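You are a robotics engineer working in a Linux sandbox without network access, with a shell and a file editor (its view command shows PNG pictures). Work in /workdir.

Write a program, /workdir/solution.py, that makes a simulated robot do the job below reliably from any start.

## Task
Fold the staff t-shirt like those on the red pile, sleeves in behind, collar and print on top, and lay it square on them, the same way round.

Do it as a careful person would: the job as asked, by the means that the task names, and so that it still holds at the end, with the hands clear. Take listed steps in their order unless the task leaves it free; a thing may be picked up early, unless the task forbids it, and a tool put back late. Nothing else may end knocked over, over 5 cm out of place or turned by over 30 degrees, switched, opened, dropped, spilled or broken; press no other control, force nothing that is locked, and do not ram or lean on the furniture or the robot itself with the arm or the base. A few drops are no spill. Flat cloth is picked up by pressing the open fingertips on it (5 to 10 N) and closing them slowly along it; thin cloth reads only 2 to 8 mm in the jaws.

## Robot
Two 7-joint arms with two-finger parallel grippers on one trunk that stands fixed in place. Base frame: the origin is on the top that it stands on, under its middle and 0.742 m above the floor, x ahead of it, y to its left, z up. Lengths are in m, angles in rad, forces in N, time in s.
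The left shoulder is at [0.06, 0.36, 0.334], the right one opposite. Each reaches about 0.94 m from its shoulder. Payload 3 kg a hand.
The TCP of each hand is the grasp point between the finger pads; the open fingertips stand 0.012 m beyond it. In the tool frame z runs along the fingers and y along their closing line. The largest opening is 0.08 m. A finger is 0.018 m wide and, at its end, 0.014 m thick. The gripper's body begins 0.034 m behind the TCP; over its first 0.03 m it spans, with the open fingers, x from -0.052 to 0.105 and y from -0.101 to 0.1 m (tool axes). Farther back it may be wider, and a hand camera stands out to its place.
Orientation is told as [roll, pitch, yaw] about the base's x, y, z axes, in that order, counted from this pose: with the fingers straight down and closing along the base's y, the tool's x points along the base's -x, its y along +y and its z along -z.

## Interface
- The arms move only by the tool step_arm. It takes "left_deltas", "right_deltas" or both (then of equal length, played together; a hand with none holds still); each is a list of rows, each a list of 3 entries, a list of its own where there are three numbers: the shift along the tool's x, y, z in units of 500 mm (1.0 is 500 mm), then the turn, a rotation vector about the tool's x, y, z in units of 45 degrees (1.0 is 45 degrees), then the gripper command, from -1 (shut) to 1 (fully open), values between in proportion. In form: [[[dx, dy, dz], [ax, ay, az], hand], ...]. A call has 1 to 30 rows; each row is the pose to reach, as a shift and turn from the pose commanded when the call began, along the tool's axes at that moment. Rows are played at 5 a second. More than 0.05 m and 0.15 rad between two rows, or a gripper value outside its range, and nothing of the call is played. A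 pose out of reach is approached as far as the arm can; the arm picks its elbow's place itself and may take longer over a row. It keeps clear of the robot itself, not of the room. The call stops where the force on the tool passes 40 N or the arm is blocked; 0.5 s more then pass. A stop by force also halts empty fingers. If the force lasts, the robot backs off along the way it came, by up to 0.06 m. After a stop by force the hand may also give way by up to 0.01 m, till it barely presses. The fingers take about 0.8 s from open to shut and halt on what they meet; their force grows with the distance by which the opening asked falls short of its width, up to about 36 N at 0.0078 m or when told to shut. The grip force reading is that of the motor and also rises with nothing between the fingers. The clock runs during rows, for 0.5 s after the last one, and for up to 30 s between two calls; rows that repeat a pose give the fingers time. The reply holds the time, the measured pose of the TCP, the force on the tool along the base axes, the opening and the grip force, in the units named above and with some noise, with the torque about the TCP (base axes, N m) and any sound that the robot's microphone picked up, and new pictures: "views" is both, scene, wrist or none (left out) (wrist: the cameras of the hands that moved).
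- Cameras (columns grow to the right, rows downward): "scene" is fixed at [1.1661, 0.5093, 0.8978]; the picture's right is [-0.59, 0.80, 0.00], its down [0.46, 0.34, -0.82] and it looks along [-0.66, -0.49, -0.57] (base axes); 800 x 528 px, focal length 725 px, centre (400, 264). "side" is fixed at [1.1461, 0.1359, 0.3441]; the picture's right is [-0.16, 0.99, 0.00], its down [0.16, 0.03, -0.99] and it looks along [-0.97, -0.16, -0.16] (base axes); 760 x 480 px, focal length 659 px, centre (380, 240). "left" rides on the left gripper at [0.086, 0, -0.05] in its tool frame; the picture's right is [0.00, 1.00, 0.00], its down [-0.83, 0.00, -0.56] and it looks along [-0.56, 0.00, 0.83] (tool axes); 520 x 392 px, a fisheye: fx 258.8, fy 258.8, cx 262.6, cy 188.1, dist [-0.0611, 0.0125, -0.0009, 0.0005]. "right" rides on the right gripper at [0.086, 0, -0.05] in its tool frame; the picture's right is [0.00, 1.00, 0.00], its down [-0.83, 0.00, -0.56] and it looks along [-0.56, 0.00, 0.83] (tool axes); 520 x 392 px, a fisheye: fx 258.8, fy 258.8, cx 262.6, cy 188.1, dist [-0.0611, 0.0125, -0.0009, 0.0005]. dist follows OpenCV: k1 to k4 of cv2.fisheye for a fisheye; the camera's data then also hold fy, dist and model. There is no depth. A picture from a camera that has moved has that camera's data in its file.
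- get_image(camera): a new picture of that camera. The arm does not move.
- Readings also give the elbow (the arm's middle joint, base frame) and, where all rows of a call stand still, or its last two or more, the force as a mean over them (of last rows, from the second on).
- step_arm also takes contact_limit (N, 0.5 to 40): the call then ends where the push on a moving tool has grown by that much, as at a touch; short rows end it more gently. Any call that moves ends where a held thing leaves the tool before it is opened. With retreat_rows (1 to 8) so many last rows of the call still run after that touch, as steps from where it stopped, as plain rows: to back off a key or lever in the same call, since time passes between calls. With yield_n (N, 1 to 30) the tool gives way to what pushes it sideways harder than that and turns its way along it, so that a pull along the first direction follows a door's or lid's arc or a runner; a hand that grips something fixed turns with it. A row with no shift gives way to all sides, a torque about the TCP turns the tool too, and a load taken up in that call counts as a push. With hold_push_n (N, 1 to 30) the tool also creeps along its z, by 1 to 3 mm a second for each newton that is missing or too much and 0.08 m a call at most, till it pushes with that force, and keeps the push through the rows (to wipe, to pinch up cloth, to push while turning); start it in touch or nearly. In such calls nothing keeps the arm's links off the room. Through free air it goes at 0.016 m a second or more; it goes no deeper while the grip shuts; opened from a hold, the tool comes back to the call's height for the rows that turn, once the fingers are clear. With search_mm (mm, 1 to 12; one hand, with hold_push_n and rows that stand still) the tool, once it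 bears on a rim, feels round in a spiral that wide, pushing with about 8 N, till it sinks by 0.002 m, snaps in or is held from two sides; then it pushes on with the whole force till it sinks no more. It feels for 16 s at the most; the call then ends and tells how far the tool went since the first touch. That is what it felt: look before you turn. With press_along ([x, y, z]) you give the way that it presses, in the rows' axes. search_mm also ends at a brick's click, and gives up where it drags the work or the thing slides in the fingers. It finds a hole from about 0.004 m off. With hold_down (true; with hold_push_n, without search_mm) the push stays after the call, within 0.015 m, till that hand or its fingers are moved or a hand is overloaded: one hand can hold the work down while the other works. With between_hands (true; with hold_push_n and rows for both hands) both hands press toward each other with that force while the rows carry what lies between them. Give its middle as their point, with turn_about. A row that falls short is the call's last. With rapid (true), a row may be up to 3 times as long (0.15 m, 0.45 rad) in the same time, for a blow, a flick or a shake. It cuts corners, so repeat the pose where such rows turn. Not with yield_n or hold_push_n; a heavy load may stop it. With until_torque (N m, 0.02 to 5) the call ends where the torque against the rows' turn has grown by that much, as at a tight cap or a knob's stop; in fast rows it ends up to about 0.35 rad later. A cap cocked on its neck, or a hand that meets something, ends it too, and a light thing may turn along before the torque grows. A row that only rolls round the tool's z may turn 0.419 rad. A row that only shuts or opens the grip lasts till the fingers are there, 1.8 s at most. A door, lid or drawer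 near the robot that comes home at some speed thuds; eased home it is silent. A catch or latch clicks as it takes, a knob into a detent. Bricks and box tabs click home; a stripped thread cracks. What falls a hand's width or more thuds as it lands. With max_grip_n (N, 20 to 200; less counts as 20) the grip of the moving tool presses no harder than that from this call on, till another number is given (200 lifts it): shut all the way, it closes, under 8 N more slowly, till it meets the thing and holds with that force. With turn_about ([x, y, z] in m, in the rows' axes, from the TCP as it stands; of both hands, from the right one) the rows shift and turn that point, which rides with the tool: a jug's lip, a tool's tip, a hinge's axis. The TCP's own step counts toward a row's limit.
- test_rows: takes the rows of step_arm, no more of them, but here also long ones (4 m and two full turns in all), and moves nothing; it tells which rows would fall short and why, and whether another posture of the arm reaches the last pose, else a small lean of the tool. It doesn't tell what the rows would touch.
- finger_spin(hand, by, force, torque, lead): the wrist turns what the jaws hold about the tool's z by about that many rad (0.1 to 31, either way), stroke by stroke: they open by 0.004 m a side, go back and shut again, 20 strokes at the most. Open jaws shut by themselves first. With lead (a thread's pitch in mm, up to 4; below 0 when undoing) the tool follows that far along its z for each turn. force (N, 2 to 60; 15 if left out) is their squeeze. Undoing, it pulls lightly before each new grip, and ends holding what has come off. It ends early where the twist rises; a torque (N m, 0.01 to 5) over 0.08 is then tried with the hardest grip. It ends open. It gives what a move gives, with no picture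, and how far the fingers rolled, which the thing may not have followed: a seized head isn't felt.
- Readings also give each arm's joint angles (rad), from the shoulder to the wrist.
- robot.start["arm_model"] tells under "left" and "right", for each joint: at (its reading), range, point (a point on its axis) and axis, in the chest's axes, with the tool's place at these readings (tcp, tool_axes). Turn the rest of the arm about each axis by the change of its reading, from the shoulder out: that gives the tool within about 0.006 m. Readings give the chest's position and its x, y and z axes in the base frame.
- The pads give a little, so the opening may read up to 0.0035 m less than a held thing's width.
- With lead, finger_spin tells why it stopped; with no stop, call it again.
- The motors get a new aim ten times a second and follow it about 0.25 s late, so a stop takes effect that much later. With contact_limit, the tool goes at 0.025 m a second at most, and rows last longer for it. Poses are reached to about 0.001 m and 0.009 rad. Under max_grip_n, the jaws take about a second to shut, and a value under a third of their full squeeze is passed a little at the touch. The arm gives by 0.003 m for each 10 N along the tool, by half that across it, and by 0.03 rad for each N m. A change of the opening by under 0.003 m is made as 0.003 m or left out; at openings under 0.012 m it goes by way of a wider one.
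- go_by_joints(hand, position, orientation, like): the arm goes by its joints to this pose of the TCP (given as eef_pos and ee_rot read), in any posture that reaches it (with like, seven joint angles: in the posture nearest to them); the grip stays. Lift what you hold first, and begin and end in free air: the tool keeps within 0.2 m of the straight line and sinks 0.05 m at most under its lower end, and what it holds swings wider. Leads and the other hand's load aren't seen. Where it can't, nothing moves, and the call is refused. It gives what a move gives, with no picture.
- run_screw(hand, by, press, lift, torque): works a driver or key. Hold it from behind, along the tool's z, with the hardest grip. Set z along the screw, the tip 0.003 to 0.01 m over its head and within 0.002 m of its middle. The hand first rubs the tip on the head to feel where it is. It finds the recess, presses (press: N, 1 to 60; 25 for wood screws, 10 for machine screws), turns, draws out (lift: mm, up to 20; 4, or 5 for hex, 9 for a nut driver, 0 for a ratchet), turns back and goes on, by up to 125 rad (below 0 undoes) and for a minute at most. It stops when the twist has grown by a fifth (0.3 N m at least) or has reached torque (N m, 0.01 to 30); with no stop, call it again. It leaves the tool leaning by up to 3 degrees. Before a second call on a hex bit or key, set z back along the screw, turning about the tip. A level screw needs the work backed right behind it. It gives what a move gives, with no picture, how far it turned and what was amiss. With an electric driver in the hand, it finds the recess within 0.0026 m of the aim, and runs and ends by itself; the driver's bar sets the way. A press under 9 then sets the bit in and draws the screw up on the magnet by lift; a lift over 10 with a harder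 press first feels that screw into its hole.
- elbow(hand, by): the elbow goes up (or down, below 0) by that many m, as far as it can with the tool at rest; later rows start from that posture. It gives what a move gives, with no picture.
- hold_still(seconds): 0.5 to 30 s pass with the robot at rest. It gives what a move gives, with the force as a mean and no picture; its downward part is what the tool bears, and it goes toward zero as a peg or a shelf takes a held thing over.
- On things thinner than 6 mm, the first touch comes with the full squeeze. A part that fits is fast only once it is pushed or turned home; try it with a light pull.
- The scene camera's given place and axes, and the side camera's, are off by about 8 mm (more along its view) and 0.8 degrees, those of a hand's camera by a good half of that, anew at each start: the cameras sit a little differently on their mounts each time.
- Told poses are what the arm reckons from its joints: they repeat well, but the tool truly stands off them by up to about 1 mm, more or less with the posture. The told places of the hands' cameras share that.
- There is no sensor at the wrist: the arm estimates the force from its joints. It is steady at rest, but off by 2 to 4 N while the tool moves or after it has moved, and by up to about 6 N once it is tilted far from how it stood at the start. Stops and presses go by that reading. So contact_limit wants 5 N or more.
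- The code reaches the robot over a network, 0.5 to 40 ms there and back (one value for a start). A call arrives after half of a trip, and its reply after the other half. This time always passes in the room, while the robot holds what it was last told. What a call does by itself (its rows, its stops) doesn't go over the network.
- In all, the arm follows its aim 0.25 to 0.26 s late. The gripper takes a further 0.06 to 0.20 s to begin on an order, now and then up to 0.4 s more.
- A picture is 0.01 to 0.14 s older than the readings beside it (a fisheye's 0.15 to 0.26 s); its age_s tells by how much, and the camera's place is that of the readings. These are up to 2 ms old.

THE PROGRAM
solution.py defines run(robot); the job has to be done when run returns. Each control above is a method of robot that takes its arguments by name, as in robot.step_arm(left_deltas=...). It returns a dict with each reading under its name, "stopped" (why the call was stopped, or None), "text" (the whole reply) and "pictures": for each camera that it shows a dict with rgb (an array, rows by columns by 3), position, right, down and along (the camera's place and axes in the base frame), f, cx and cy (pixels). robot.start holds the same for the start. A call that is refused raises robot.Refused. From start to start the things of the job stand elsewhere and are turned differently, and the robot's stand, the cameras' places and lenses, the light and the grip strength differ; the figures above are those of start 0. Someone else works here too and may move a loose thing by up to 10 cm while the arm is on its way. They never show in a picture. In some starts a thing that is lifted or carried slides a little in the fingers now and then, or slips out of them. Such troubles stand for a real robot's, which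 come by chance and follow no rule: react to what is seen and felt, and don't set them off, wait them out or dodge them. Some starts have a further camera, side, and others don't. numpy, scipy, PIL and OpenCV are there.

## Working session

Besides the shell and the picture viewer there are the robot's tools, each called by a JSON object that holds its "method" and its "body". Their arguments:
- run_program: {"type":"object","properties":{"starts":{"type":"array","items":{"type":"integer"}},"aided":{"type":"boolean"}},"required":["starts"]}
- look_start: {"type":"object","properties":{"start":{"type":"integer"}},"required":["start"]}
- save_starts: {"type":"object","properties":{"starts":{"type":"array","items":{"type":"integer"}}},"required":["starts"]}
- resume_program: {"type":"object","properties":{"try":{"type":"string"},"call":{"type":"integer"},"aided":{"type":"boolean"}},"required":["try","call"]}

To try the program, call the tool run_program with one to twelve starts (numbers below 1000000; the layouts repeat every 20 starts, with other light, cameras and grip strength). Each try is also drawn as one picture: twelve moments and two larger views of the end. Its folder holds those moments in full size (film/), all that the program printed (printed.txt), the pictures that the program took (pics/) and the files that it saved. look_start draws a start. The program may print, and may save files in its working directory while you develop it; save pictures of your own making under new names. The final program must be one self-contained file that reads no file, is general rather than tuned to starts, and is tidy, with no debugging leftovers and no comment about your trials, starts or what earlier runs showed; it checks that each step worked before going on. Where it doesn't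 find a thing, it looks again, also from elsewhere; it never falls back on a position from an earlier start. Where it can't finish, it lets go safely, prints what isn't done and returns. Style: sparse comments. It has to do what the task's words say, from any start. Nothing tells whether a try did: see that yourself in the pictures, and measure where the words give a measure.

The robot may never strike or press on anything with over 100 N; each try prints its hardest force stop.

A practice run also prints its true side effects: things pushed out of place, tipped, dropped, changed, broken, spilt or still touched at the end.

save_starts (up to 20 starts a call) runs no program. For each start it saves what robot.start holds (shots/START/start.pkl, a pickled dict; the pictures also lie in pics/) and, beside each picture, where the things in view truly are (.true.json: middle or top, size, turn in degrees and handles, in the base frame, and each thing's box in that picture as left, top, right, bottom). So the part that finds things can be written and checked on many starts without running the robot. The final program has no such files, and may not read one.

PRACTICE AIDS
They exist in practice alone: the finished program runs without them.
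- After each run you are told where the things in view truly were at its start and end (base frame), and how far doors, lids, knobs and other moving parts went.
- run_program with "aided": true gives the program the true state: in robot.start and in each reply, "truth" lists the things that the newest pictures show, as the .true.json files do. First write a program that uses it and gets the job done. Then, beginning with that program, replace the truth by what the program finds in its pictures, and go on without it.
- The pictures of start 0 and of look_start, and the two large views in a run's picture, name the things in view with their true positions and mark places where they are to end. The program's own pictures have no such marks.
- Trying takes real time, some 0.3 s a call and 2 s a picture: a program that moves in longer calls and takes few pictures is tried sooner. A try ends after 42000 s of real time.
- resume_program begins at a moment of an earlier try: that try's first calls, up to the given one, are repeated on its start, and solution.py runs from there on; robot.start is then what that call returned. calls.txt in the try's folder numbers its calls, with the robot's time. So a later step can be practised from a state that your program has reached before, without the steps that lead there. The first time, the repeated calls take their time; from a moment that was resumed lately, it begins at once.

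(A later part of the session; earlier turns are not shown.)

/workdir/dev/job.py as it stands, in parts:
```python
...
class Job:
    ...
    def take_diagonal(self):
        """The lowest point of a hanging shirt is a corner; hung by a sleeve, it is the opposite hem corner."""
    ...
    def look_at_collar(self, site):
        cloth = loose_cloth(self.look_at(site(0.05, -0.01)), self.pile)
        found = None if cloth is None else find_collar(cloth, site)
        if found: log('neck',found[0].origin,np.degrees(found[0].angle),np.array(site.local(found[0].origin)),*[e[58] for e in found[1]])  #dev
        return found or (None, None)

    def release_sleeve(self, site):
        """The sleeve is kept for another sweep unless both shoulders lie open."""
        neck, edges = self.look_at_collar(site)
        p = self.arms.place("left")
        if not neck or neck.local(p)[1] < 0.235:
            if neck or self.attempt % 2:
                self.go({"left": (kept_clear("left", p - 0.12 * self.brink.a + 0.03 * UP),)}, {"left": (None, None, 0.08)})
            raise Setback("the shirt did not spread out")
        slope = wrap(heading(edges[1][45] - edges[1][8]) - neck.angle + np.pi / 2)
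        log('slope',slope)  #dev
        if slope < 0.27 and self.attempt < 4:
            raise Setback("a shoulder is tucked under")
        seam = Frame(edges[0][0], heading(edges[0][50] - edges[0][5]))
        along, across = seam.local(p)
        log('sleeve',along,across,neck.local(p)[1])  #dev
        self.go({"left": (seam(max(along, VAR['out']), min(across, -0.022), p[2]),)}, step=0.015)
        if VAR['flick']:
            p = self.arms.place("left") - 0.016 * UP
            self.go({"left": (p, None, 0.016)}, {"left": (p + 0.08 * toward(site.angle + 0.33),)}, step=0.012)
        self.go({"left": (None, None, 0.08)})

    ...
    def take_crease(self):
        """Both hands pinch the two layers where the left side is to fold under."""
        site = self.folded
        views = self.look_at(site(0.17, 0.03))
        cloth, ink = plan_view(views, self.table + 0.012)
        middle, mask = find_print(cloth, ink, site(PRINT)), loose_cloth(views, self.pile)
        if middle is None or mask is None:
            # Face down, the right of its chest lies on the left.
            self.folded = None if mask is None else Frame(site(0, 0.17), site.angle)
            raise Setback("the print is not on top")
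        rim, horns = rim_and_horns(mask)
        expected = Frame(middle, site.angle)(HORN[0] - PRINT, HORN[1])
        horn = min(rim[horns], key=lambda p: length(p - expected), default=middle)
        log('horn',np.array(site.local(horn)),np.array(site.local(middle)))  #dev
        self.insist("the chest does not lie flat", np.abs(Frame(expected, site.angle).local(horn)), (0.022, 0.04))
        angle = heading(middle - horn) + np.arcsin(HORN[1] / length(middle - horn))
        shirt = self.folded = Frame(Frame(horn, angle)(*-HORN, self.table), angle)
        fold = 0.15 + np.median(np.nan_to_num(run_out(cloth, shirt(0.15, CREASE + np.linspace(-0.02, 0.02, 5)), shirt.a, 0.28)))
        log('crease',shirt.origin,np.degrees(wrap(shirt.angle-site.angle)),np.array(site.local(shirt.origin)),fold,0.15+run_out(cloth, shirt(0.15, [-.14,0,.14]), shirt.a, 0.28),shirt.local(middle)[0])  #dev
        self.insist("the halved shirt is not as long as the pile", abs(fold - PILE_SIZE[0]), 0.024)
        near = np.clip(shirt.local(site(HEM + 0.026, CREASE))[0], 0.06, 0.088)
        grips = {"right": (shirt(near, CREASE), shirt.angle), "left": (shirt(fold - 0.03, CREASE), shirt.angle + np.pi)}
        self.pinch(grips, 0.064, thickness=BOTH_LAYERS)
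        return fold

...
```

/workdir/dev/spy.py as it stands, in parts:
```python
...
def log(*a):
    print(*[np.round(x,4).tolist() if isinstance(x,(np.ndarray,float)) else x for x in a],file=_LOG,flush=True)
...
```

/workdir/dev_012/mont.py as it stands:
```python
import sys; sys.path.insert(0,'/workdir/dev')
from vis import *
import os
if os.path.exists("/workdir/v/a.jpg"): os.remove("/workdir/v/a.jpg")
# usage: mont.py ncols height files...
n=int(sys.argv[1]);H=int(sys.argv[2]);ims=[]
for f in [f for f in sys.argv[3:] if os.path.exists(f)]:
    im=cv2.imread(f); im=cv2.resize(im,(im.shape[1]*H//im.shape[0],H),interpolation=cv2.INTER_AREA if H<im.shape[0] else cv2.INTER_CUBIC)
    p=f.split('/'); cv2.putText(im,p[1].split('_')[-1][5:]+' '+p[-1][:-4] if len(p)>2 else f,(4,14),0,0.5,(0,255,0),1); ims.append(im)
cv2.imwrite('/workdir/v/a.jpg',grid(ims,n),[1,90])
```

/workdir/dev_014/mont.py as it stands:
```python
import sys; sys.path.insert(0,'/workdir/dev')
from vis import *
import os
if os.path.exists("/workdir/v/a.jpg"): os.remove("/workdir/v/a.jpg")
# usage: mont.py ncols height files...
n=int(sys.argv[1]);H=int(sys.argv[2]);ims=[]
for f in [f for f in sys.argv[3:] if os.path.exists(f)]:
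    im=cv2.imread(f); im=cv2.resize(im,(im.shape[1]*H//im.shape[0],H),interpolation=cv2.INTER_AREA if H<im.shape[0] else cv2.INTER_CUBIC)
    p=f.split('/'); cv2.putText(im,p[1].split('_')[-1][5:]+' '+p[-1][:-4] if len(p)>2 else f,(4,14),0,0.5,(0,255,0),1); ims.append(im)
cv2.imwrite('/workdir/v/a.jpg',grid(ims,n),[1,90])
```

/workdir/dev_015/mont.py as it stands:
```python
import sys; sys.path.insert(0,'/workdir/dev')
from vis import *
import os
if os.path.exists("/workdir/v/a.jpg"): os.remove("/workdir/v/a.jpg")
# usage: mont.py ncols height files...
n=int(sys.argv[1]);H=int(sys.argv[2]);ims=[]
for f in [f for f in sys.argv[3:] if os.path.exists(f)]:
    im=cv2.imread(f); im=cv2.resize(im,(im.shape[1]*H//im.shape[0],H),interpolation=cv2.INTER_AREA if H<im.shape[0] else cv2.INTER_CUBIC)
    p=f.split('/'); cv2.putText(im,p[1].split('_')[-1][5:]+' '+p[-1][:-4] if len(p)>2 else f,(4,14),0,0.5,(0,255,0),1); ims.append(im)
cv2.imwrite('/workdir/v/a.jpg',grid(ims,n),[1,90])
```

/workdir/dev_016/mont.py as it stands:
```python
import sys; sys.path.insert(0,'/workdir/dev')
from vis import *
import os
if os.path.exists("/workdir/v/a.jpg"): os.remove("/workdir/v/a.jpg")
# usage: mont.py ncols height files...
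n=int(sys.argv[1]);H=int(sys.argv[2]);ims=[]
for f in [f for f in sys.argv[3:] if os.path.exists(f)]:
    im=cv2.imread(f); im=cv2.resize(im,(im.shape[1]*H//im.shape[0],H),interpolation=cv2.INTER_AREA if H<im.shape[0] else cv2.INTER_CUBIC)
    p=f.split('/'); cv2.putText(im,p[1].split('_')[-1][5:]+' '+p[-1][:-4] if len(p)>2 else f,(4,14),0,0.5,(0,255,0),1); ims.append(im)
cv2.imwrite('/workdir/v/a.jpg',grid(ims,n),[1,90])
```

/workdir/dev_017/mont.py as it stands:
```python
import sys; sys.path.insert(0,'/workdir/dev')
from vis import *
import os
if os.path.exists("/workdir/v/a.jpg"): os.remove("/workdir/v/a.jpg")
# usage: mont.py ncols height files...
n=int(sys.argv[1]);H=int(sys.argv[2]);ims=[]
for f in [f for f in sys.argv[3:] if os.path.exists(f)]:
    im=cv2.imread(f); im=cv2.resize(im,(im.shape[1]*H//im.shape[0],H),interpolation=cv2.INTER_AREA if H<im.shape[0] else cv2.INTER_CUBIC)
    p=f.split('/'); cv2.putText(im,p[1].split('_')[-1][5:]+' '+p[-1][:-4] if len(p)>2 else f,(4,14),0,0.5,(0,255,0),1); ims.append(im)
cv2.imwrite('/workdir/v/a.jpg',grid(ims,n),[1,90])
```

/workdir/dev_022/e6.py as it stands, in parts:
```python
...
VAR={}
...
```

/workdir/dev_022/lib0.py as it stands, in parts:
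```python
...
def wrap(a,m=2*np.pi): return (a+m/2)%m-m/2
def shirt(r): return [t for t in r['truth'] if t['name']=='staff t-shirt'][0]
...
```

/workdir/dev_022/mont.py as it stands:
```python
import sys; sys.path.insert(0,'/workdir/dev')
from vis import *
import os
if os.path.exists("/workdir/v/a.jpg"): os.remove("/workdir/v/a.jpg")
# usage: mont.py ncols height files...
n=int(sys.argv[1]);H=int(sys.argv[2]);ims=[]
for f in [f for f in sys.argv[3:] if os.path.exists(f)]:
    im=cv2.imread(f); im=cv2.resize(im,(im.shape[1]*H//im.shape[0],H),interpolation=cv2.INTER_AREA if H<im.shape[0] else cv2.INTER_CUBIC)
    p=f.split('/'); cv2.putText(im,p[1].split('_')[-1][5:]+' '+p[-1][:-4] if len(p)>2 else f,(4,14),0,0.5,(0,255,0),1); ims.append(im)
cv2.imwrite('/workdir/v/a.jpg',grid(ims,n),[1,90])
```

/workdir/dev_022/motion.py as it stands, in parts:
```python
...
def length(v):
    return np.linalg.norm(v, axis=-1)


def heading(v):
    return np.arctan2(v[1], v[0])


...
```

```bash
cd /workdir; cat dev/sight.py; for f in hooks.py patch.py build.sh resume.py spy.py fake.py; do echo "#### $f"; cat dev/$f; done; ls runs/023_start39
```

```text
CELL = 0.0025
CORNER = np.array([-0.2, -0.8, 0.0])
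GRID = CORNER + CELL * np.stack(np.meshgrid(np.arange(500), np.arange(700), [0], indexing="ij"), -1)[:, :, 0]
PILE_HEIGHT = 0.04
PILE_SIZE = np.array([0.345, 0.27])
PILE_PRINT = 0.085
PRINT = 0.24
HORN = np.array([-0.016, 0.0775])


class Frame:
    """A place on the table with a direction: `a` runs from collar to fold, `l` to its left."""

    def __init__(self, origin, angle):
        self.origin, self.angle = np.asarray(origin, float), angle
        self.a, self.l = toward(angle), toward(angle + np.pi / 2)

    def __call__(self, along=0.0, across=0.0, up=0.0):
        along, across, up = (np.asarray(v, float)[..., None] for v in (along, across, up))
        return self.origin + along * self.a + across * self.l + up * UP

    def local(self, p):
        return np.sum((p - self.origin) * self.a, -1), np.sum((p - self.origin) * self.l, -1)


def pile_gap(pile, p):
    along, across = pile.local(p)
    return np.maximum(abs(along) - PILE_SIZE[0] / 2, abs(across) - PILE_SIZE[1] / 2)


class View:
    """A hand camera's picture as layers that can be read at points of the room (NaN where unseen)."""

    def __init__(self, picture, trim=(0, 0, 0)):
        self.camera = picture
        self.axes = np.stack([picture[axis] for axis in ("right", "down", "along")], 1)
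        self.position = picture["position"] + self.axes @ trim
        rgb = cv2.GaussianBlur(picture["rgb"].astype(np.float32), (0, 0), 0.6)
        plain = (rgb.min(2) > 40) & (rgb.max(2) < 240) & (rgb.min(2) > 0.65 * rgb.max(2))
        if plain.sum() > 500:
            rgb /= np.median(rgb[plain] / rgb[plain][:, 1:2], 0)
        r, g, b = np.moveaxis(rgb, 2, 0)
        row, col = np.indices(r.shape)
        across = abs(col - picture["cx"])
        hidden = (row > 335) | ((row > 250) & (across > 60)) | (np.hypot(across, row - picture["cy"]) > 250)
        blind = np.where(hidden, np.nan, 0)
        self.ink = excess((g - b) / (r + 30) - 0.06) * np.clip(g / 70 - 1, 0, 1) + blind
        self.cloth = np.minimum(excess((r - g) / (r + 20) - 0.17) / 0.25 + self.ink / 0.1, 1)
        self.grey = np.log(g + 10) + blind

    def read(self, layer, points):
        c = self.camera
        x, y, z = np.moveaxis((points - self.position) @ self.axes, -1, 0)
        r = np.hypot(x, y) + 1e-9
        t = np.arctan2(r, z)
        scale = t * np.polyval([*c["dist"][::-1], 1], t * t) / r
        where = [c["fy"] * scale * y + c["cy"], c["f"] * scale * x + c["cx"]]
        return ndimage.map_coordinates(getattr(self, layer), where, order=1, cval=np.nan)


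def common(views, layer, points, unseen=0):
    return np.nan_to_num(np.fmin.reduce([v.read(layer, points) for v in views]), nan=unseen)


def clearest(views, layer, points):
    """Each point as seen by the nearest camera that has it in view."""
    values = np.array([v.read(layer, points) for v in views])
    distance = np.array([length(points - v.position) for v in views]) + 9 * np.isnan(values)
    return np.nan_to_num(np.take_along_axis(values, distance.argmin(0)[None], 0)[0])


def blur(field, size):
    return cv2.GaussianBlur(field.astype(np.float32), (0, 0), size / CELL)


def lookup(field, points):
    cells = np.moveaxis((points - CORNER)[..., :2] / CELL, -1, 0)
    return ndimage.map_coordinates(field, cells, order=1, mode="nearest")


def largest(mask):
    labels, count = ndimage.label(mask)
    return labels == np.argmax(np.bincount(labels.ravel())[1:]) + 1 if count else mask


def outline(mask):
    contours, _ = cv2.findContours(mask.astype(np.uint8), cv2.RETR_EXTERNAL, cv2.CHAIN_APPROX_NONE)
    cells = max(contours, key=len)[:, 0]
    return GRID[cells[:, 1], cells[:, 0]]


def run_out(cloth, starts, way, reach):
    """How far the cloth goes on from each start along a direction (NaN if it does not end within reach)."""
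    steps = np.arange(0, reach, 0.001)
    bare = lookup(cloth, np.atleast_2d(starts)[:, None] + steps[:, None] * way) < 0.5
    return np.where(bare.any(1) & ~bare[:, 0], steps[bare.argmax(1)], np.nan)


def sides(cloth, frame, reach=0.21):
    """Distances from a folded shirt's axes to its left, right, fold and collar edges."""
    along, across = np.linspace(-0.12, 0.14, 14), np.linspace(-0.11, 0.11, 12)
    return (along, across, *(run_out(cloth, frame(along), s * frame.l, reach - 0.04) for s in (1, -1)),
            *(run_out(cloth, frame(0, across), s * frame.a, reach) for s in (1, -1)))


def plan_view(views, height):
    return [clearest(views, layer, GRID + height * UP) for layer in ("cloth", "ink")]


def find_print(cloth, ink, near=None):
    within = near is None or length((GRID - near) * LEVEL) < 0.17
    yellow = blur(ink, 0.012) * (blur(cloth * (ink < 0.04), 0.04) > 0.15) * within
    emblem = largest(yellow > max(0.04, 0.55 * yellow.max()))
    return GRID[emblem].mean(0) if emblem.sum() * CELL ** 2 > 0.004 else None


def find_pile(views, table, near=None, fit=0.2):
    """The pile's frame from its print and outline, if that share of the outline fits."""
    cloth, ink = plan_view(views, table + PILE_HEIGHT)
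    middle = find_print(cloth, ink, near)
    if middle is None:
        return None
    middle[2] = table
    angles = np.radians(np.arange(0, 360, 3.0))
    guesses = Frame((middle - 0.075 * toward(angles))[:, None], angles[:, None])
    along, across = (m.ravel() for m in np.meshgrid(np.linspace(-0.21, 0.21, 43), np.linspace(-0.17, 0.17, 35)))
    weight = np.where((abs(along) < PILE_SIZE[0] / 2) & (abs(across) < PILE_SIZE[1] / 2), 2.0, -1.0)
    best = np.argmax(lookup(cloth, guesses(along, across)) @ weight)
    pile = Frame(guesses.origin[best, 0], angles[best])
    for _ in range(2):
        along, across, left, right, fold, collar = sides(cloth, pile)

        def misfit(q):
            return np.concatenate([left - q[1] - q[2] * along - PILE_SIZE[1] / 2,
                                   right + q[1] + q[2] * along - PILE_SIZE[1] / 2,
                                   fold - q[0] + q[2] * across - PILE_SIZE[0] / 2,
                                   collar + q[0] - q[2] * across - PILE_SIZE[0] / 2])

        q = least_squares(lambda q: np.nan_to_num(misfit(q)), np.zeros(3), loss="soft_l1", f_scale=0.004).x
        pile = Frame(pile(q[0], q[1]), pile.angle + q[2])
    log('fit',np.mean(abs(misfit(q)) < 0.015))  #dev
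    return pile if np.mean(abs(misfit(q)) < 0.015) > fit else None


def find_brink(views, pile):
    """The table's front edge: a line at table height that several views show in the same place."""
    angles = pile.angle + np.radians(np.arange(-40, 40, 0.5))
    offsets, run = np.arange(0.15, 0.5, 0.003), np.arange(-0.2, 0.76, 0.008)
    scores = []
    for angle in angles:
        points = Frame(pile.origin, angle)(offsets[:, None], run)
        contrast = []
        for v in views:
            grey = np.where((v.read("cloth", points) > 0.1) | (points[..., 0] < 0.17), np.nan, v.read("grey", points))
            jump = abs((grey[3:] - grey[:-3]).reshape(len(offsets) - 3, -1, 6).mean(2))
            contrast.append(np.minimum(np.nan_to_num(jump), 0.25).mean(1))
        scores.append(contrast)
    scores = np.array(scores)
    agreed = np.sort(ndimage.maximum_filter(scores, (3, 1, 5)), 1)[:, :-1].mean(1) + 0.2 * scores.mean(1)
    i, j = np.unravel_index(agreed.argmax(), agreed.shape)
    rest=agreed.copy(); rest[max(0,i-16):i+16,max(0,j-12):j+12]=0; log('brink',agreed.max(),rest.max())  #dev
    return Frame(pile.origin + (offsets[j] + 0.0045) * toward(angles[i]), angles[i])


def loose_cloth(views, pile, height=0.005):
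    cloth = common(views, "cloth", GRID + (pile.origin[2] + height) * UP)
    mask = largest(blur((cloth > 0.5) & (pile_gap(pile, GRID) > 0.02), 0.004) > 0.5)
    return ndimage.binary_fill_holes(mask) if mask.sum() * CELL ** 2 > 0.015 else None


def tips(mask):
    """Points where the cloth's outline sticks out, each with its outward direction, the sharpest first."""
    rim = outline(mask)
    around = lookup(blur(mask, 0.05), rim) + 0.3 * lookup(blur(mask, 0.02), rim)
    found = []
    for i in np.argsort(around):
        if all(length(rim[i] - p) > 0.08 for p, _ in found):
            near = GRID[mask][length(GRID[mask] - rim[i]) < 0.07]
            found.append((rim[i], unit(rim[i] - near.mean(0))))
    return found


def rim_and_horns(mask):
    """The outline, anticlockwise in even steps, and the indices of its sharp outward corners."""
    rim = ndimage.gaussian_filter1d(outline(mask), 1.0, axis=0, mode="wrap")
    if np.cross(rim, np.roll(rim, -1, 0))[:, 2].sum() < 0:
        rim = rim[::-1]
    run = np.cumsum(length(rim - np.roll(rim, 1, 0)))
    rim = np.stack([np.interp(np.arange(0, run[-1], CELL), run, c, period=run[-1]) for c in rim.T], 1)
    before, after = unit(rim - np.roll(rim, 7, 0)), unit(np.roll(rim, -7, 0) - rim)
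    bend = np.arctan2(np.cross(before, after)[:, 2], np.sum(before * after, 1))
    return rim, np.flatnonzero((bend > 0.35) & (bend == ndimage.maximum_filter1d(bend, 15, mode="wrap")))


def find_collar(mask, expected):
    """The neck's frame and the shoulders' edges, left then right: two horns on the outline with a hollow between."""
    rim, horns = rim_and_horns(mask)
    best, found = 3.0, None
    for i in horns:
        for j in horns[(abs((horns - i) % len(rim) * CELL - 0.17) < 0.06)]:
            neck = Frame((rim[i] + rim[j]) / 2, heading(rim[i] - rim[j]) - np.pi / 2)
            hollow = neck.local(np.roll(rim, -i, 0)[:(j - i) % len(rim)])[0]
            edges = [rim[(k + way * np.arange(70)) % len(rim)] for k, way in ((i, -1), (j, 1))]
            slopes = [np.arctan2(*neck.local(neck.origin + e[40] - e[0]) * np.array([1, s])) for e, s in zip(edges, (1, -1))]
            misfit = length([(length(rim[i] - rim[j]) - 0.155) / 0.025, np.log(max(hollow.mean(), 1e-4) / 0.013) / 0.55,
                             *((slope - 0.5) / 0.3 for slope in slopes), wrap(neck.angle - expected.angle) / 0.5,
                             length((neck.origin - expected.origin) * LEVEL) / 0.08])
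            if misfit < best:
                best, found = misfit, (Frame(neck(0.016, 0, expected.origin[2]), neck.angle), edges)
    log('collar', best)  #dev
    return found


def find_hem(cloth, site):
    """Where the hem and the left seam of the shirt's lying end are on a site (NaN if unseen)."""
    span = np.linspace(-0.02, 0.02, 5)
    hem = 0.14 - np.median(run_out(cloth, site(0.14, 0.14 + span), -site.a, 0.22))
    seam = 0.12 + np.median(run_out(cloth, site(np.nan_to_num(hem) + 0.05 + span, 0.12), site.l, 0.2))
    return np.array([hem, seam])


def lowest_corner(views, centre):
    """The lowest part of the hanging cloth near a point, from its outlines in several views."""
    span = np.arange(-0.17, 0.17, 0.005)
    points = centre + np.stack(np.meshgrid(span, span, span[12:], indexing="ij"), -1)
    labels, _ = ndimage.label(np.all([v.read("cloth", points) > 0.4 for v in views], 0), np.ones((3, 3, 3)))
    solid = points[(np.bincount(labels.ravel()) > 150)[labels] & (labels > 0)]
    if not len(solid):
        return None
    bottom = solid[np.argsort(solid[:, 2])[3]]
    end = solid[(solid[:, 2] < bottom[2] + 0.03) & (length(solid - bottom) < 0.06)]
    return np.append(end.mean(0)[:2], bottom[2])
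#### hooks.py

XS=[(.36,.183),(.405,.124),(.311,.008),(.412,.079),(.311,-.072),(.421,-.047),(.391,.128),(.398,-.067),(.376,.064),(.424,.104),(.314,.011),(.383,.114),(.333,.055),(.396,.184),(.352,.025),(.374,.199),(.303,.069),(.3,-.039),(.444,.007),(.495,.132)]  #dev
class Enough(Exception): pass
ATTEMPTS=2
def dev_setup(robot):
    order=[0,7,1,10,6,14,11,18,9,4,19,15]; k=0; n=None
    if robot.shirt:
        n=int(np.argmin(length(np.array(XS)-robot.shirt['centre'][:2]))); k=order.index(n) if n in order else 0
    VAR.clear(); VAR.update(t=(.002,.005)[k//2%2],lean=(.15,.35)[(k//2+k//4)%2],pat=n in(0,7,11,4))
    f={1:'sticks out',10:'sticks out',19:'sticks out',18:'sticks out'}.get(n)
    if f: VAR['force']=f
    log(n,VAR)
_halve=Job.halve
def halve(job,*a):
    if job.attempt: raise Enough
    return _halve(job,*a)
Job.halve=halve
def dev_after(job):
    if not VAR['pat']: return
    A=job.arms
    for q in((-.11,.115),(.14,.115),(.14,-.115),(-.11,-.115)):
        p=job.pile(*q,PILE_HEIGHT); h='right'
        if awkward(h,p)>.04: continue
        yaw=job.pile.angle+np.pi/2*(wound(h,p,job.pile.angle)<.5)
        job.go(*job.route({h:(p+.1*UP,yaw)},{h:(p+.06*UP,yaw)}),**FAST)
        A.move({h:(p+.005*UP,None,.05)},step=.005,contact_limit=5)
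        job.go({h:(p+.1*UP,)},{'rows':3},views='both'); log('pat',q,robot_top(job))
    job.look({"right": job.overhead("right", job.pile.origin, 0.5)})
def robot_top(job): t=job.arms.robot.shirt; return t and (t['top_z'],t['centre'][2])
#### patch.py
S=solution
S.lowest_corner=lambda v,a:np.array([.39,.02,.29])
S.find_collar=lambda m,e:(e,[e(-.016+np.arange(70)*.0025*.45,s*(.08+np.arange(70)*.0025*.89))*S.LEVEL for s in(1,-1)])
def patched(name,**fake):
    o=getattr(S.Job,name)
    def f(s,*a):
        old={k:getattr(S,k) for k in fake}
        for k,v in fake.items(): setattr(S,k,(lambda v,n:lambda *a:v(n))(v,s.neck))
        try: return o(s,*a)
        finally:
            for k,v in old.items(): setattr(S,k,v)
    setattr(S.Job,name,f)
patched('take_crease',run_out=lambda n:np.array([.2]),rim_and_horns=lambda n:(np.array([n(-.016,.08)*S.LEVEL]),[0]),find_print=lambda n:n(.24)*S.LEVEL,loose_cloth=lambda n:1)
patched('look_at_collar',loose_cloth=lambda n:1)
patched('check_pile',find_print=lambda n:n(.24)*S.LEVEL,sides=lambda n:(0,0,*np.array([[.14],[.14],[.17],[.18]])))
Fake.elbow=lambda s,**k:dict(s.st)
Fake.go_by_joints=lambda s,**k:dict(s.st)
S.find_hem=lambda c,s:np.array([.04,.22])
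#### build.sh
cd /workdir; cat dev/motion.py dev/sight.py dev/plan.py dev/job.py dev/hooks.py dev/spy.py > solution.py
#### resume.py
# resume.py run start 'VAR dict' 'code': builds a solution.py that restores the job's state and runs the code
import sys,subprocess; sys.path.insert(0,'/workdir/dev')
from state import *
run,s,var,code=sys.argv[1:5]; d,L,trim,pile=state(run,s)
ns=[int(n) for n in re.findall(r'# (\d+) look/photo',L)[:4]]
b=find_brink([view(d,n,h,trim) for n,h in zip([ns[0]]+ns,('left','right','right','right','left'))],pile)
o,a=re.findall(r'\nspread (\[.*?\]) (\S+)',L)[0]
body=f'''
def run(robot):
    VAR.update({var}); job=Job(robot); A=job.arms
    job.trim={{h:np.array(v) for h,v in { {h:v.tolist() for h,v in trim.items()} }.items()}}
    job.pile=Frame({pile.origin.tolist()},{pile.angle}); job.table=job.pile.origin[2]; job.brink=Frame({b.origin.tolist()},{b.angle})
    r=Frame({o},np.radians({a})); site=Frame(r(.013,.005),r.angle-.33); half=halving_site(job.pile,job.brink)
    {code}
'''
open('/workdir/solution.py','w').write(''.join(open(f'/workdir/dev/{n}.py').read() for n in('motion','sight','plan','job'))+body+open('/workdir/dev/spy.py').read())
#### spy.py


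import json as _json, time as _time, traceback as _tb
_LOG=open('log.txt','w')
def log(*a):
    print(*[np.round(x,4).tolist() if isinstance(x,(np.ndarray,float)) else x for x in a],file=_LOG,flush=True)
class Spy:
    def __init__(s,robot): s._r=robot; s.start=robot.start; s.Refused=robot.Refused; s.n=0; s.truth=robot.start.get('truth'); s.shirt=None; s.note(robot.start)
    def note(s,r):
        for t in r.get('truth') or []:
            if t['name']=='staff t-shirt': s.shirt=t; log('   truth',t)
            elif t['centre'][2]>.015 and (t['centre'],t['yaw'])!=s.__dict__.get('pile'): s.pile=(t['centre'],t['yaw']); log('   pile',dict(centre=t['centre'],yaw=t['yaw']))
    def __getattr__(s,name):
        def call(**k):
            t0=_time.time(); s.n+=1
            try: r=getattr(s._r,name)(**k)
            except s.Refused as e: log('#',s.n,name,'REFUSED',e); raise
            for c,v in (r.get('pictures') or {}).items():
                cv2.imwrite(f'c{s.n:03d}_{c}.png',v['rgb'][...,::-1])
                _json.dump({k:(x.tolist() if isinstance(x,np.ndarray) else x) for k,x in v.items() if k!='rgb'},open(f'c{s.n:03d}_{c}.json','w'))
            extra=[l for l in r['text'].split('\n') if not l.startswith(('left_','right_','chest','time_s','left joints allow','right joints allow','stops so far','stopped in'))]
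            fn=[f.name for f in _tb.extract_stack() if f.filename==__file__ and f.name not in('call','move','run','test','fits','go')][-2:]
            if 'left_eef_pos' in r and name!='test_rows':
                log('#',s.n,'/'.join(fn),'t',r['time_s'],*[f"{h[0]}{np.round(r[h+'_eef_pos'],3).tolist()} w{r[h+'_gripper_width']}" for h in HANDS if h+'_deltas' in k or k.get('hand')==h],list(r.get('pictures') or '') or '',r['stopped'] or '',extra or '')
                log('   state',*[(r[h+'_joint angles'],r[h+'_force']) for h in HANDS],'real',round(_time.time()-t0,1))
            else: log('#',s.n,'/'.join(fn),name,extra)
            s.note(r)
            return r
        return call
_run=run
def run(robot):
    try: _run(Spy(robot))
    except Exception: log(_tb.format_exc()); print('EXC')
#### fake.py
# kinematic dry run with a rough IK: catches exceptions, over-long rows, joint limits
import sys,pickle,json,os,glob,numpy as np,cv2
sys.path.insert(0,'/workdir/dev'); import vis
from scipy.spatial.transform import Rotation as Rot
from scipy.optimize import least_squares
R0=np.diag([-1.,1,-1])
def rod(a,t):
    K=np.array([[0,-a[2],a[1]],[a[2],0,-a[0]],[-a[1],a[0],0]]); return np.eye(3)+np.sin(t)*K+(1-np.cos(t))*K@K
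def fk(m,q):
    R=np.eye(3);t=np.zeros(3);A=[];P=[]
    for a,p,d in zip(m['axis'],m['point'],q-np.array(m['at'])):
        a=np.array(a)/np.linalg.norm(a);p=np.array(p)+[0,0,.334];A.append(R@a);P.append(R@p+t)
        r=rod(a,d); t=t+R@(p-r@p); R=R@r
    p=R@(np.array(m['tcp'])+[0,0,.334])+t;A=np.array(A);P=np.array(P)
    return p,R@np.array(m['tool_axes']).T,np.vstack([np.cross(A,p-P).T,A.T]),P
def ik(m,q,p,R):
    lo,hi=np.array(m['range']).T;lo[3]=.55;mid=(lo+hi)/2
    for i in range(25):
        a,b,J,_=fk(m,q);e=np.r_[p-a,Rot.from_matrix(R@b.T).as_rotvec()]
        u=(q-mid)/(hi-mid); W=np.diag(np.maximum(1-u**4,.01)); Ji=W@J.T@np.linalg.inv(J@W@J.T+2e-4*np.eye(6))
        dq=Ji@e+(np.eye(7)-Ji@J)@(-.05*u**5-.02*u*[0,0,1,0,0,0,0])*(i<8); q=np.clip(q+dq/max(1,abs(dq).max()/.2),lo,hi)
        if i>8 and np.linalg.norm(e)<1e-3: break
    return q,np.linalg.norm(e[:3]),np.linalg.norm(e[3:])
class Fake:
    class Refused(Exception): pass
    def __init__(s,n):
        s.start=pickle.load(open(f'/workdir/shots/{n}/start.pkl','rb')); s.start['truth']=json.load(open(f'/workdir/shots/{n}/pics/000_scene.true.json'))['things']
        s.st=dict(s.start); s.st.pop('truth'); s.st['pictures']={}; s.n=0; s.q={h:np.array(s.start[h+'_joint angles']) for h in('left','right')}; s.z=s.start['truth'][1]['foot_top_z'][0]-.02
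        s.src=[vis.load(glob.glob(f'/workdir/runs/00[89]_start{n}')[0]+'/c001_'+h) for h in('left','right')]
    def pose(s,h): return np.array(s.st[h+'_eef_pos']),Rot.from_euler('xyz',s.st[h+'_ee_rot']).as_matrix()@R0
    def pic(s,h):
        c=dict(s.start['pictures'][h]);p,R=s.pose(h);c['position']=p+R@solution.CAMERA_AT;c['right'],c['down'],c['along']=(R@solution.CAMERA_AXES).T
        v,u=np.indices((392,520));x,y=(u-c['cx'])/c['f'],(v-c['cy'])/c['fy'];td=np.hypot(x,y)+1e-9;t=td.copy()
        for i in range(6): t=td/np.polyval([*c['dist'][::-1],1],t*t)
        d=np.stack([np.sin(t)*x/td,np.sin(t)*y/td,np.cos(t)],-1)@np.array([c['right'],c['down'],c['along']])
        P=c['position']+d*((c['position'][2]-.01)/np.maximum(-d[...,2],1e-3))[...,None];src=s.src[1];uv=vis.project(src,P).astype('f')
        c['rgb']=cv2.remap(src['rgb'],uv[...,0],uv[...,1],1);return c
    def step_arm(s,rapid=False,**k):
        s.n+=1; s.st['pictures']={}; s.st['stopped']=None
        for h in('left','right'):
            rows=k.get(h+'_deltas')
            if not rows: continue
            assert len(rows)<=30; json.dumps(rows)
            p,R=s.pose(h)
            d=np.array([[0,0,0]]+[r[0] for r in rows])*.5; w=Rot.from_rotvec(np.array([[0,0,0]]+[r[1] for r in rows])*np.pi/4)
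            m=3 if rapid else 1
            assert np.linalg.norm(np.diff(d,axis=0),axis=1).max()<=.05*m and (w[:-1].inv()*w[1:]).magnitude().max()<=.15*m
            assert all(abs(r[2])<=1 for r in rows); bad=[]
            for i in range(1,len(d)):
                s.q[h],e,f=ik(s.start['arm_model'][h],s.q[h],p+R@d[i],R@w[i].as_matrix())
                if e>.005 or f>.03: bad.append((i,round(e,3),round(f,2),np.round(p+R@d[i],2).tolist(),np.round(s.q[h],1).tolist()))
            if bad: print('  IK',s.n,[f.name for f in __import__('traceback').extract_stack()][3:-4],h,len(bad),*map(str,max(bad,key=lambda b:b[1]+.1*b[2])))
            e=p+R@d[-1]
            if k.get('contact_limit') or k.get('hold_push_n'): e[2]=s.z+.016; s.st['stopped']='touch' if k.get('contact_limit') else None
            s.st[h+'_eef_pos']=list(e); s.st[h+'_ee_rot']=list(Rot.from_matrix(R@w[-1].as_matrix()@R0).as_euler('xyz')); n=len(rows)
            s.st[h+'_gripper_width']=max(.005,(rows[-1][2]+1)*.04); s.st[h+'_joint angles']=np.round(s.q[h],2).tolist()
            if k.get('views') in('both','wrist'): s.st['pictures'][h]=s.pic(h)
        s.st['time_s']+=n*.2+.5
        return dict(s.st)
    def get_image(s,camera): s.n+=1; return dict(s.st,pictures={camera:s.pic(camera) if camera in s.q else s.start['pictures'][camera]})
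    def hold_still(s,seconds): s.n+=1; return dict(s.st)
os.makedirs('/tmp/fk',exist_ok=True); os.chdir('/tmp/fk'); sys.path.insert(0,'/workdir')
import solution,time
if os.path.exists('/workdir/dev/patch.py'): exec(open('/workdir/dev/patch.py').read())
for n in sys.argv[1:]:
    t=time.time(); f=Fake(n); solution.run(f); print(n,round(f.st['time_s']),f.n,round(time.time()-t,1))
c001_right.json
c001_right.png
c001_scene.json
c001_scene.png
c005_left.json
c005_left.png
c005_right.json
c005_right.png
c005_scene.json
c005_scene.png
c011_left.json
c011_left.png
c011_right.json
c011_right.png
c011_scene.json
c011_scene.png
c013_scene.json
c013_scene.png
c015_left.json
c015_left.png
c015_right.json
c015_right.png
c015_scene.json
c015_scene.png
c016_scene.json
c016_scene.png
calls.txt
film
film.png
log.txt
pics
printed.txt
solution.py
```

```bash
cd /workdir; d=runs/023_start39; ls $d/film; python3 dev/mont.py 3 400 $d/c001_right.png $d/c005_left.png $d/c005_scene.png $d/c011_left.png $d/c013_scene.png $d/c016_scene.png
```

```text
00_0s.png
01_18s.png
02_24s.png
03_36s.png
04_51s.png
05_63s.png
06_64s.png
07_74s.png
08_88s.png
09_100s.png
10_104s.png
11_112s.png
```

View /workdir/v/a.jpg

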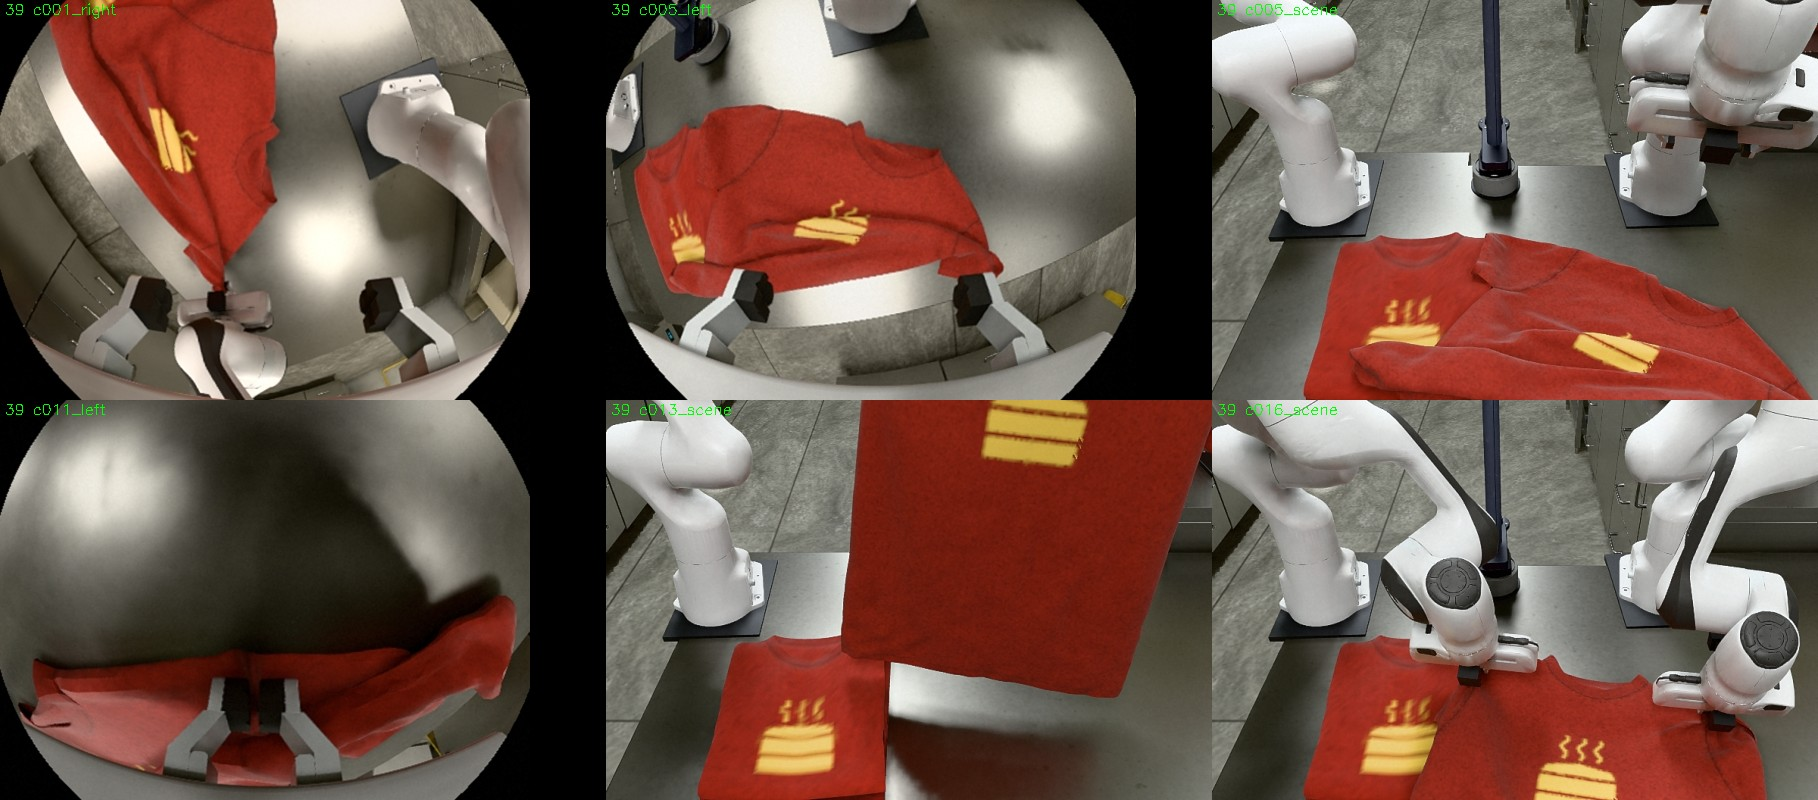

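```bash
cd /workdir
cat > dev/hooks.py <<'E'

XS=[(.36,.183),(.405,.124),(.311,.008),(.412,.079),(.311,-.072),(.421,-.047),(.391,.128),(.398,-.067),(.376,.064),(.424,.104),(.314,.011),(.383,.114),(.333,.055),(.396,.184),(.352,.025),(.374,.199),(.303,.069),(.3,-.039),(.444,.007),(.495,.132)]  #dev
class Enough(Exception): pass
ATTEMPTS=4
SWEEPS=[[(-0.11,0.2,0.26),(-0.03,0.215,0.225)],[(-0.11,0.2,0.255),(0.01,0.22,0.205)],[(-0.11,0.2,0.235),(-0.01,0.215,0.19)]]
def dev_setup(robot):
    order=[1,2,9,5,19,12,3,16,8,17,13,4]; k=0; n=None
    if robot.shirt:
        n=int(np.argmin(length(np.array(XS)-robot.shirt['centre'][:2]))); k=order.index(n) if n in order else n
    VAR.clear(); VAR.update(out=.24,flick=1,slide=0,trials=[k%3,(k+1)%3],last=(k+2)%3,halved=0)
    f={3:'sticks out',16:'sticks out',8:'not as long',17:'not as long',13:'not as long',4:'sticks out',5:'not as long',9:'sticks out'}.get(n)
    if f: VAR['force']=f
    log(n,VAR)
_halve,_spread=Job.halve,Job.spread
def halve(job,*a):
    if VAR['halved']: raise Enough
    VAR['halved']=1
    return _halve(job,*a)
def spread(job):
    while VAR['trials']:
        k=VAR['trials'].pop(); VAR['sweep']=SWEEPS[k]; log('SWEEP',k)
        neck,edges=job.look_at_collar(_spread(job))
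        log('slope',neck and wrap(heading(edges[1][45] - edges[1][8]) - neck.angle + np.pi / 2))
        job.take_diagonal()
    VAR['sweep']=SWEEPS[VAR['last']]; log('SWEEP',VAR['last'])
    return _spread(job)
Job.halve,Job.spread=halve,spread
E
sed -i 's/(v,s.neck)/(v,s.folded)/' dev/patch.py
sed -i 's/if slope < 0.27 and self.attempt < 4:/if slope < 0.27 and self.attempt < VAR.get("picky",1):/' dev/job.py
sh dev/build.sh; python3 dev/fake.py 3 17 2>&1 | cut -c1-200; grep -v 'truth\|state\|^#' /tmp/fk/log.txt | cut -c1-160 | tail -40
```

```text
Attempt 1: FORCED the shirt sticks out over the pile.
EXC
3 288 120 20.4
Attempt 1: FORCED the halved shirt is not as long as the pile.
EXC
17 221 89 18.5
slope 0.4681
sleeve 0.2193 0.0155 0.2827
neck [0.2713, -0.0318, -0.008] -3.9076 [0.0, 0.0] [0.3346, 0.1734, -0.0] [0.3062, -0.2437, -0.0]
pinch {'left': ([0.35, 0.164, -0.008], 2.61, 0.0, -0.16, 0.0), 'right': ([0.323, -0.237, -0.008], 0.4, 0.0, 0.2, 0.08)}
flips {'left': 3.141592653589793, 'right': 0}
halve [0.31, -0.25, -0.008] 50.0
hem [0.04, 0.22] [0.3099, -0.2656, -0.008]
insist the hem does not lie straight [0.0, 0.0] 0.022
horn [-0.016, 0.08] [0.24, 0.0]
insist the chest does not lie flat [0.0, 0.0025] [0.022, 0.04]
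crease [0.3077, -0.2647, -0.008] -0.5587 [-0.0008, 0.0023] 0.35 [0.35] 0.2408
insist the halved shirt is not as long as the pile 0.005 0.024
SETBACK 0 FORCED the halved shirt is not as long as the pile
pinch {'right': ([0.488, -0.116, -0.008], 2.43, -0.05, 0.08, 0.0)}
MISSED right
corner [0.39, 0.02, 0.29]
span 0.7263
SWEEP 2
spread [0.26, -0.04, -0.008] 15.0 0.7261 [0.3945, -0.4257] [0.385, -0.397]
neck [0.2713, -0.0318, -0.008] -3.9076 [0.0, 0.0] [0.3346, 0.1734, -0.0] [0.3062, -0.2437, -0.0]
slope 0.4681
sleeve 0.2193 0.0155 0.2827
neck [0.2713, -0.0318, -0.008] -3.9076 [0.0, 0.0] [0.3346, 0.1734, -0.0] [0.3062, -0.2437, -0.0]
pinch {'left': ([0.35, 0.164, -0.008], 2.61, 0.0, -0.16, 0.0), 'right': ([0.323, -0.237, -0.008], 0.4, 0.0, 0.2, 0.08)}
flips {'left': 3.141592653589793, 'right': 0}
Traceback (most recent call last):
  File "/workdir/solution.py", line 1054, in run
    try: _run(Spy(robot))
         ~~~~^^^^^^^^^^^^
  File "/workdir/solution.py", line 985, in run
    job.fold_shirt()
    ~~~~~~~~~~~~~~^^
  File "/workdir/solution.py", line 961, in fold_shirt
    self.halve(next_site, self.take_shoulders(site, next_site))
    ~~~~~~~~~~^^^^^^^^^^^^^^^^^^^^^^^^^^^^^^^^^^^^^^^^^^^^^^^^^
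  File "/workdir/solution.py", line 1011, in halve
    if VAR['halved']: raise Enough
                      ^^^^^^^^^^^^
solution.Enough
```

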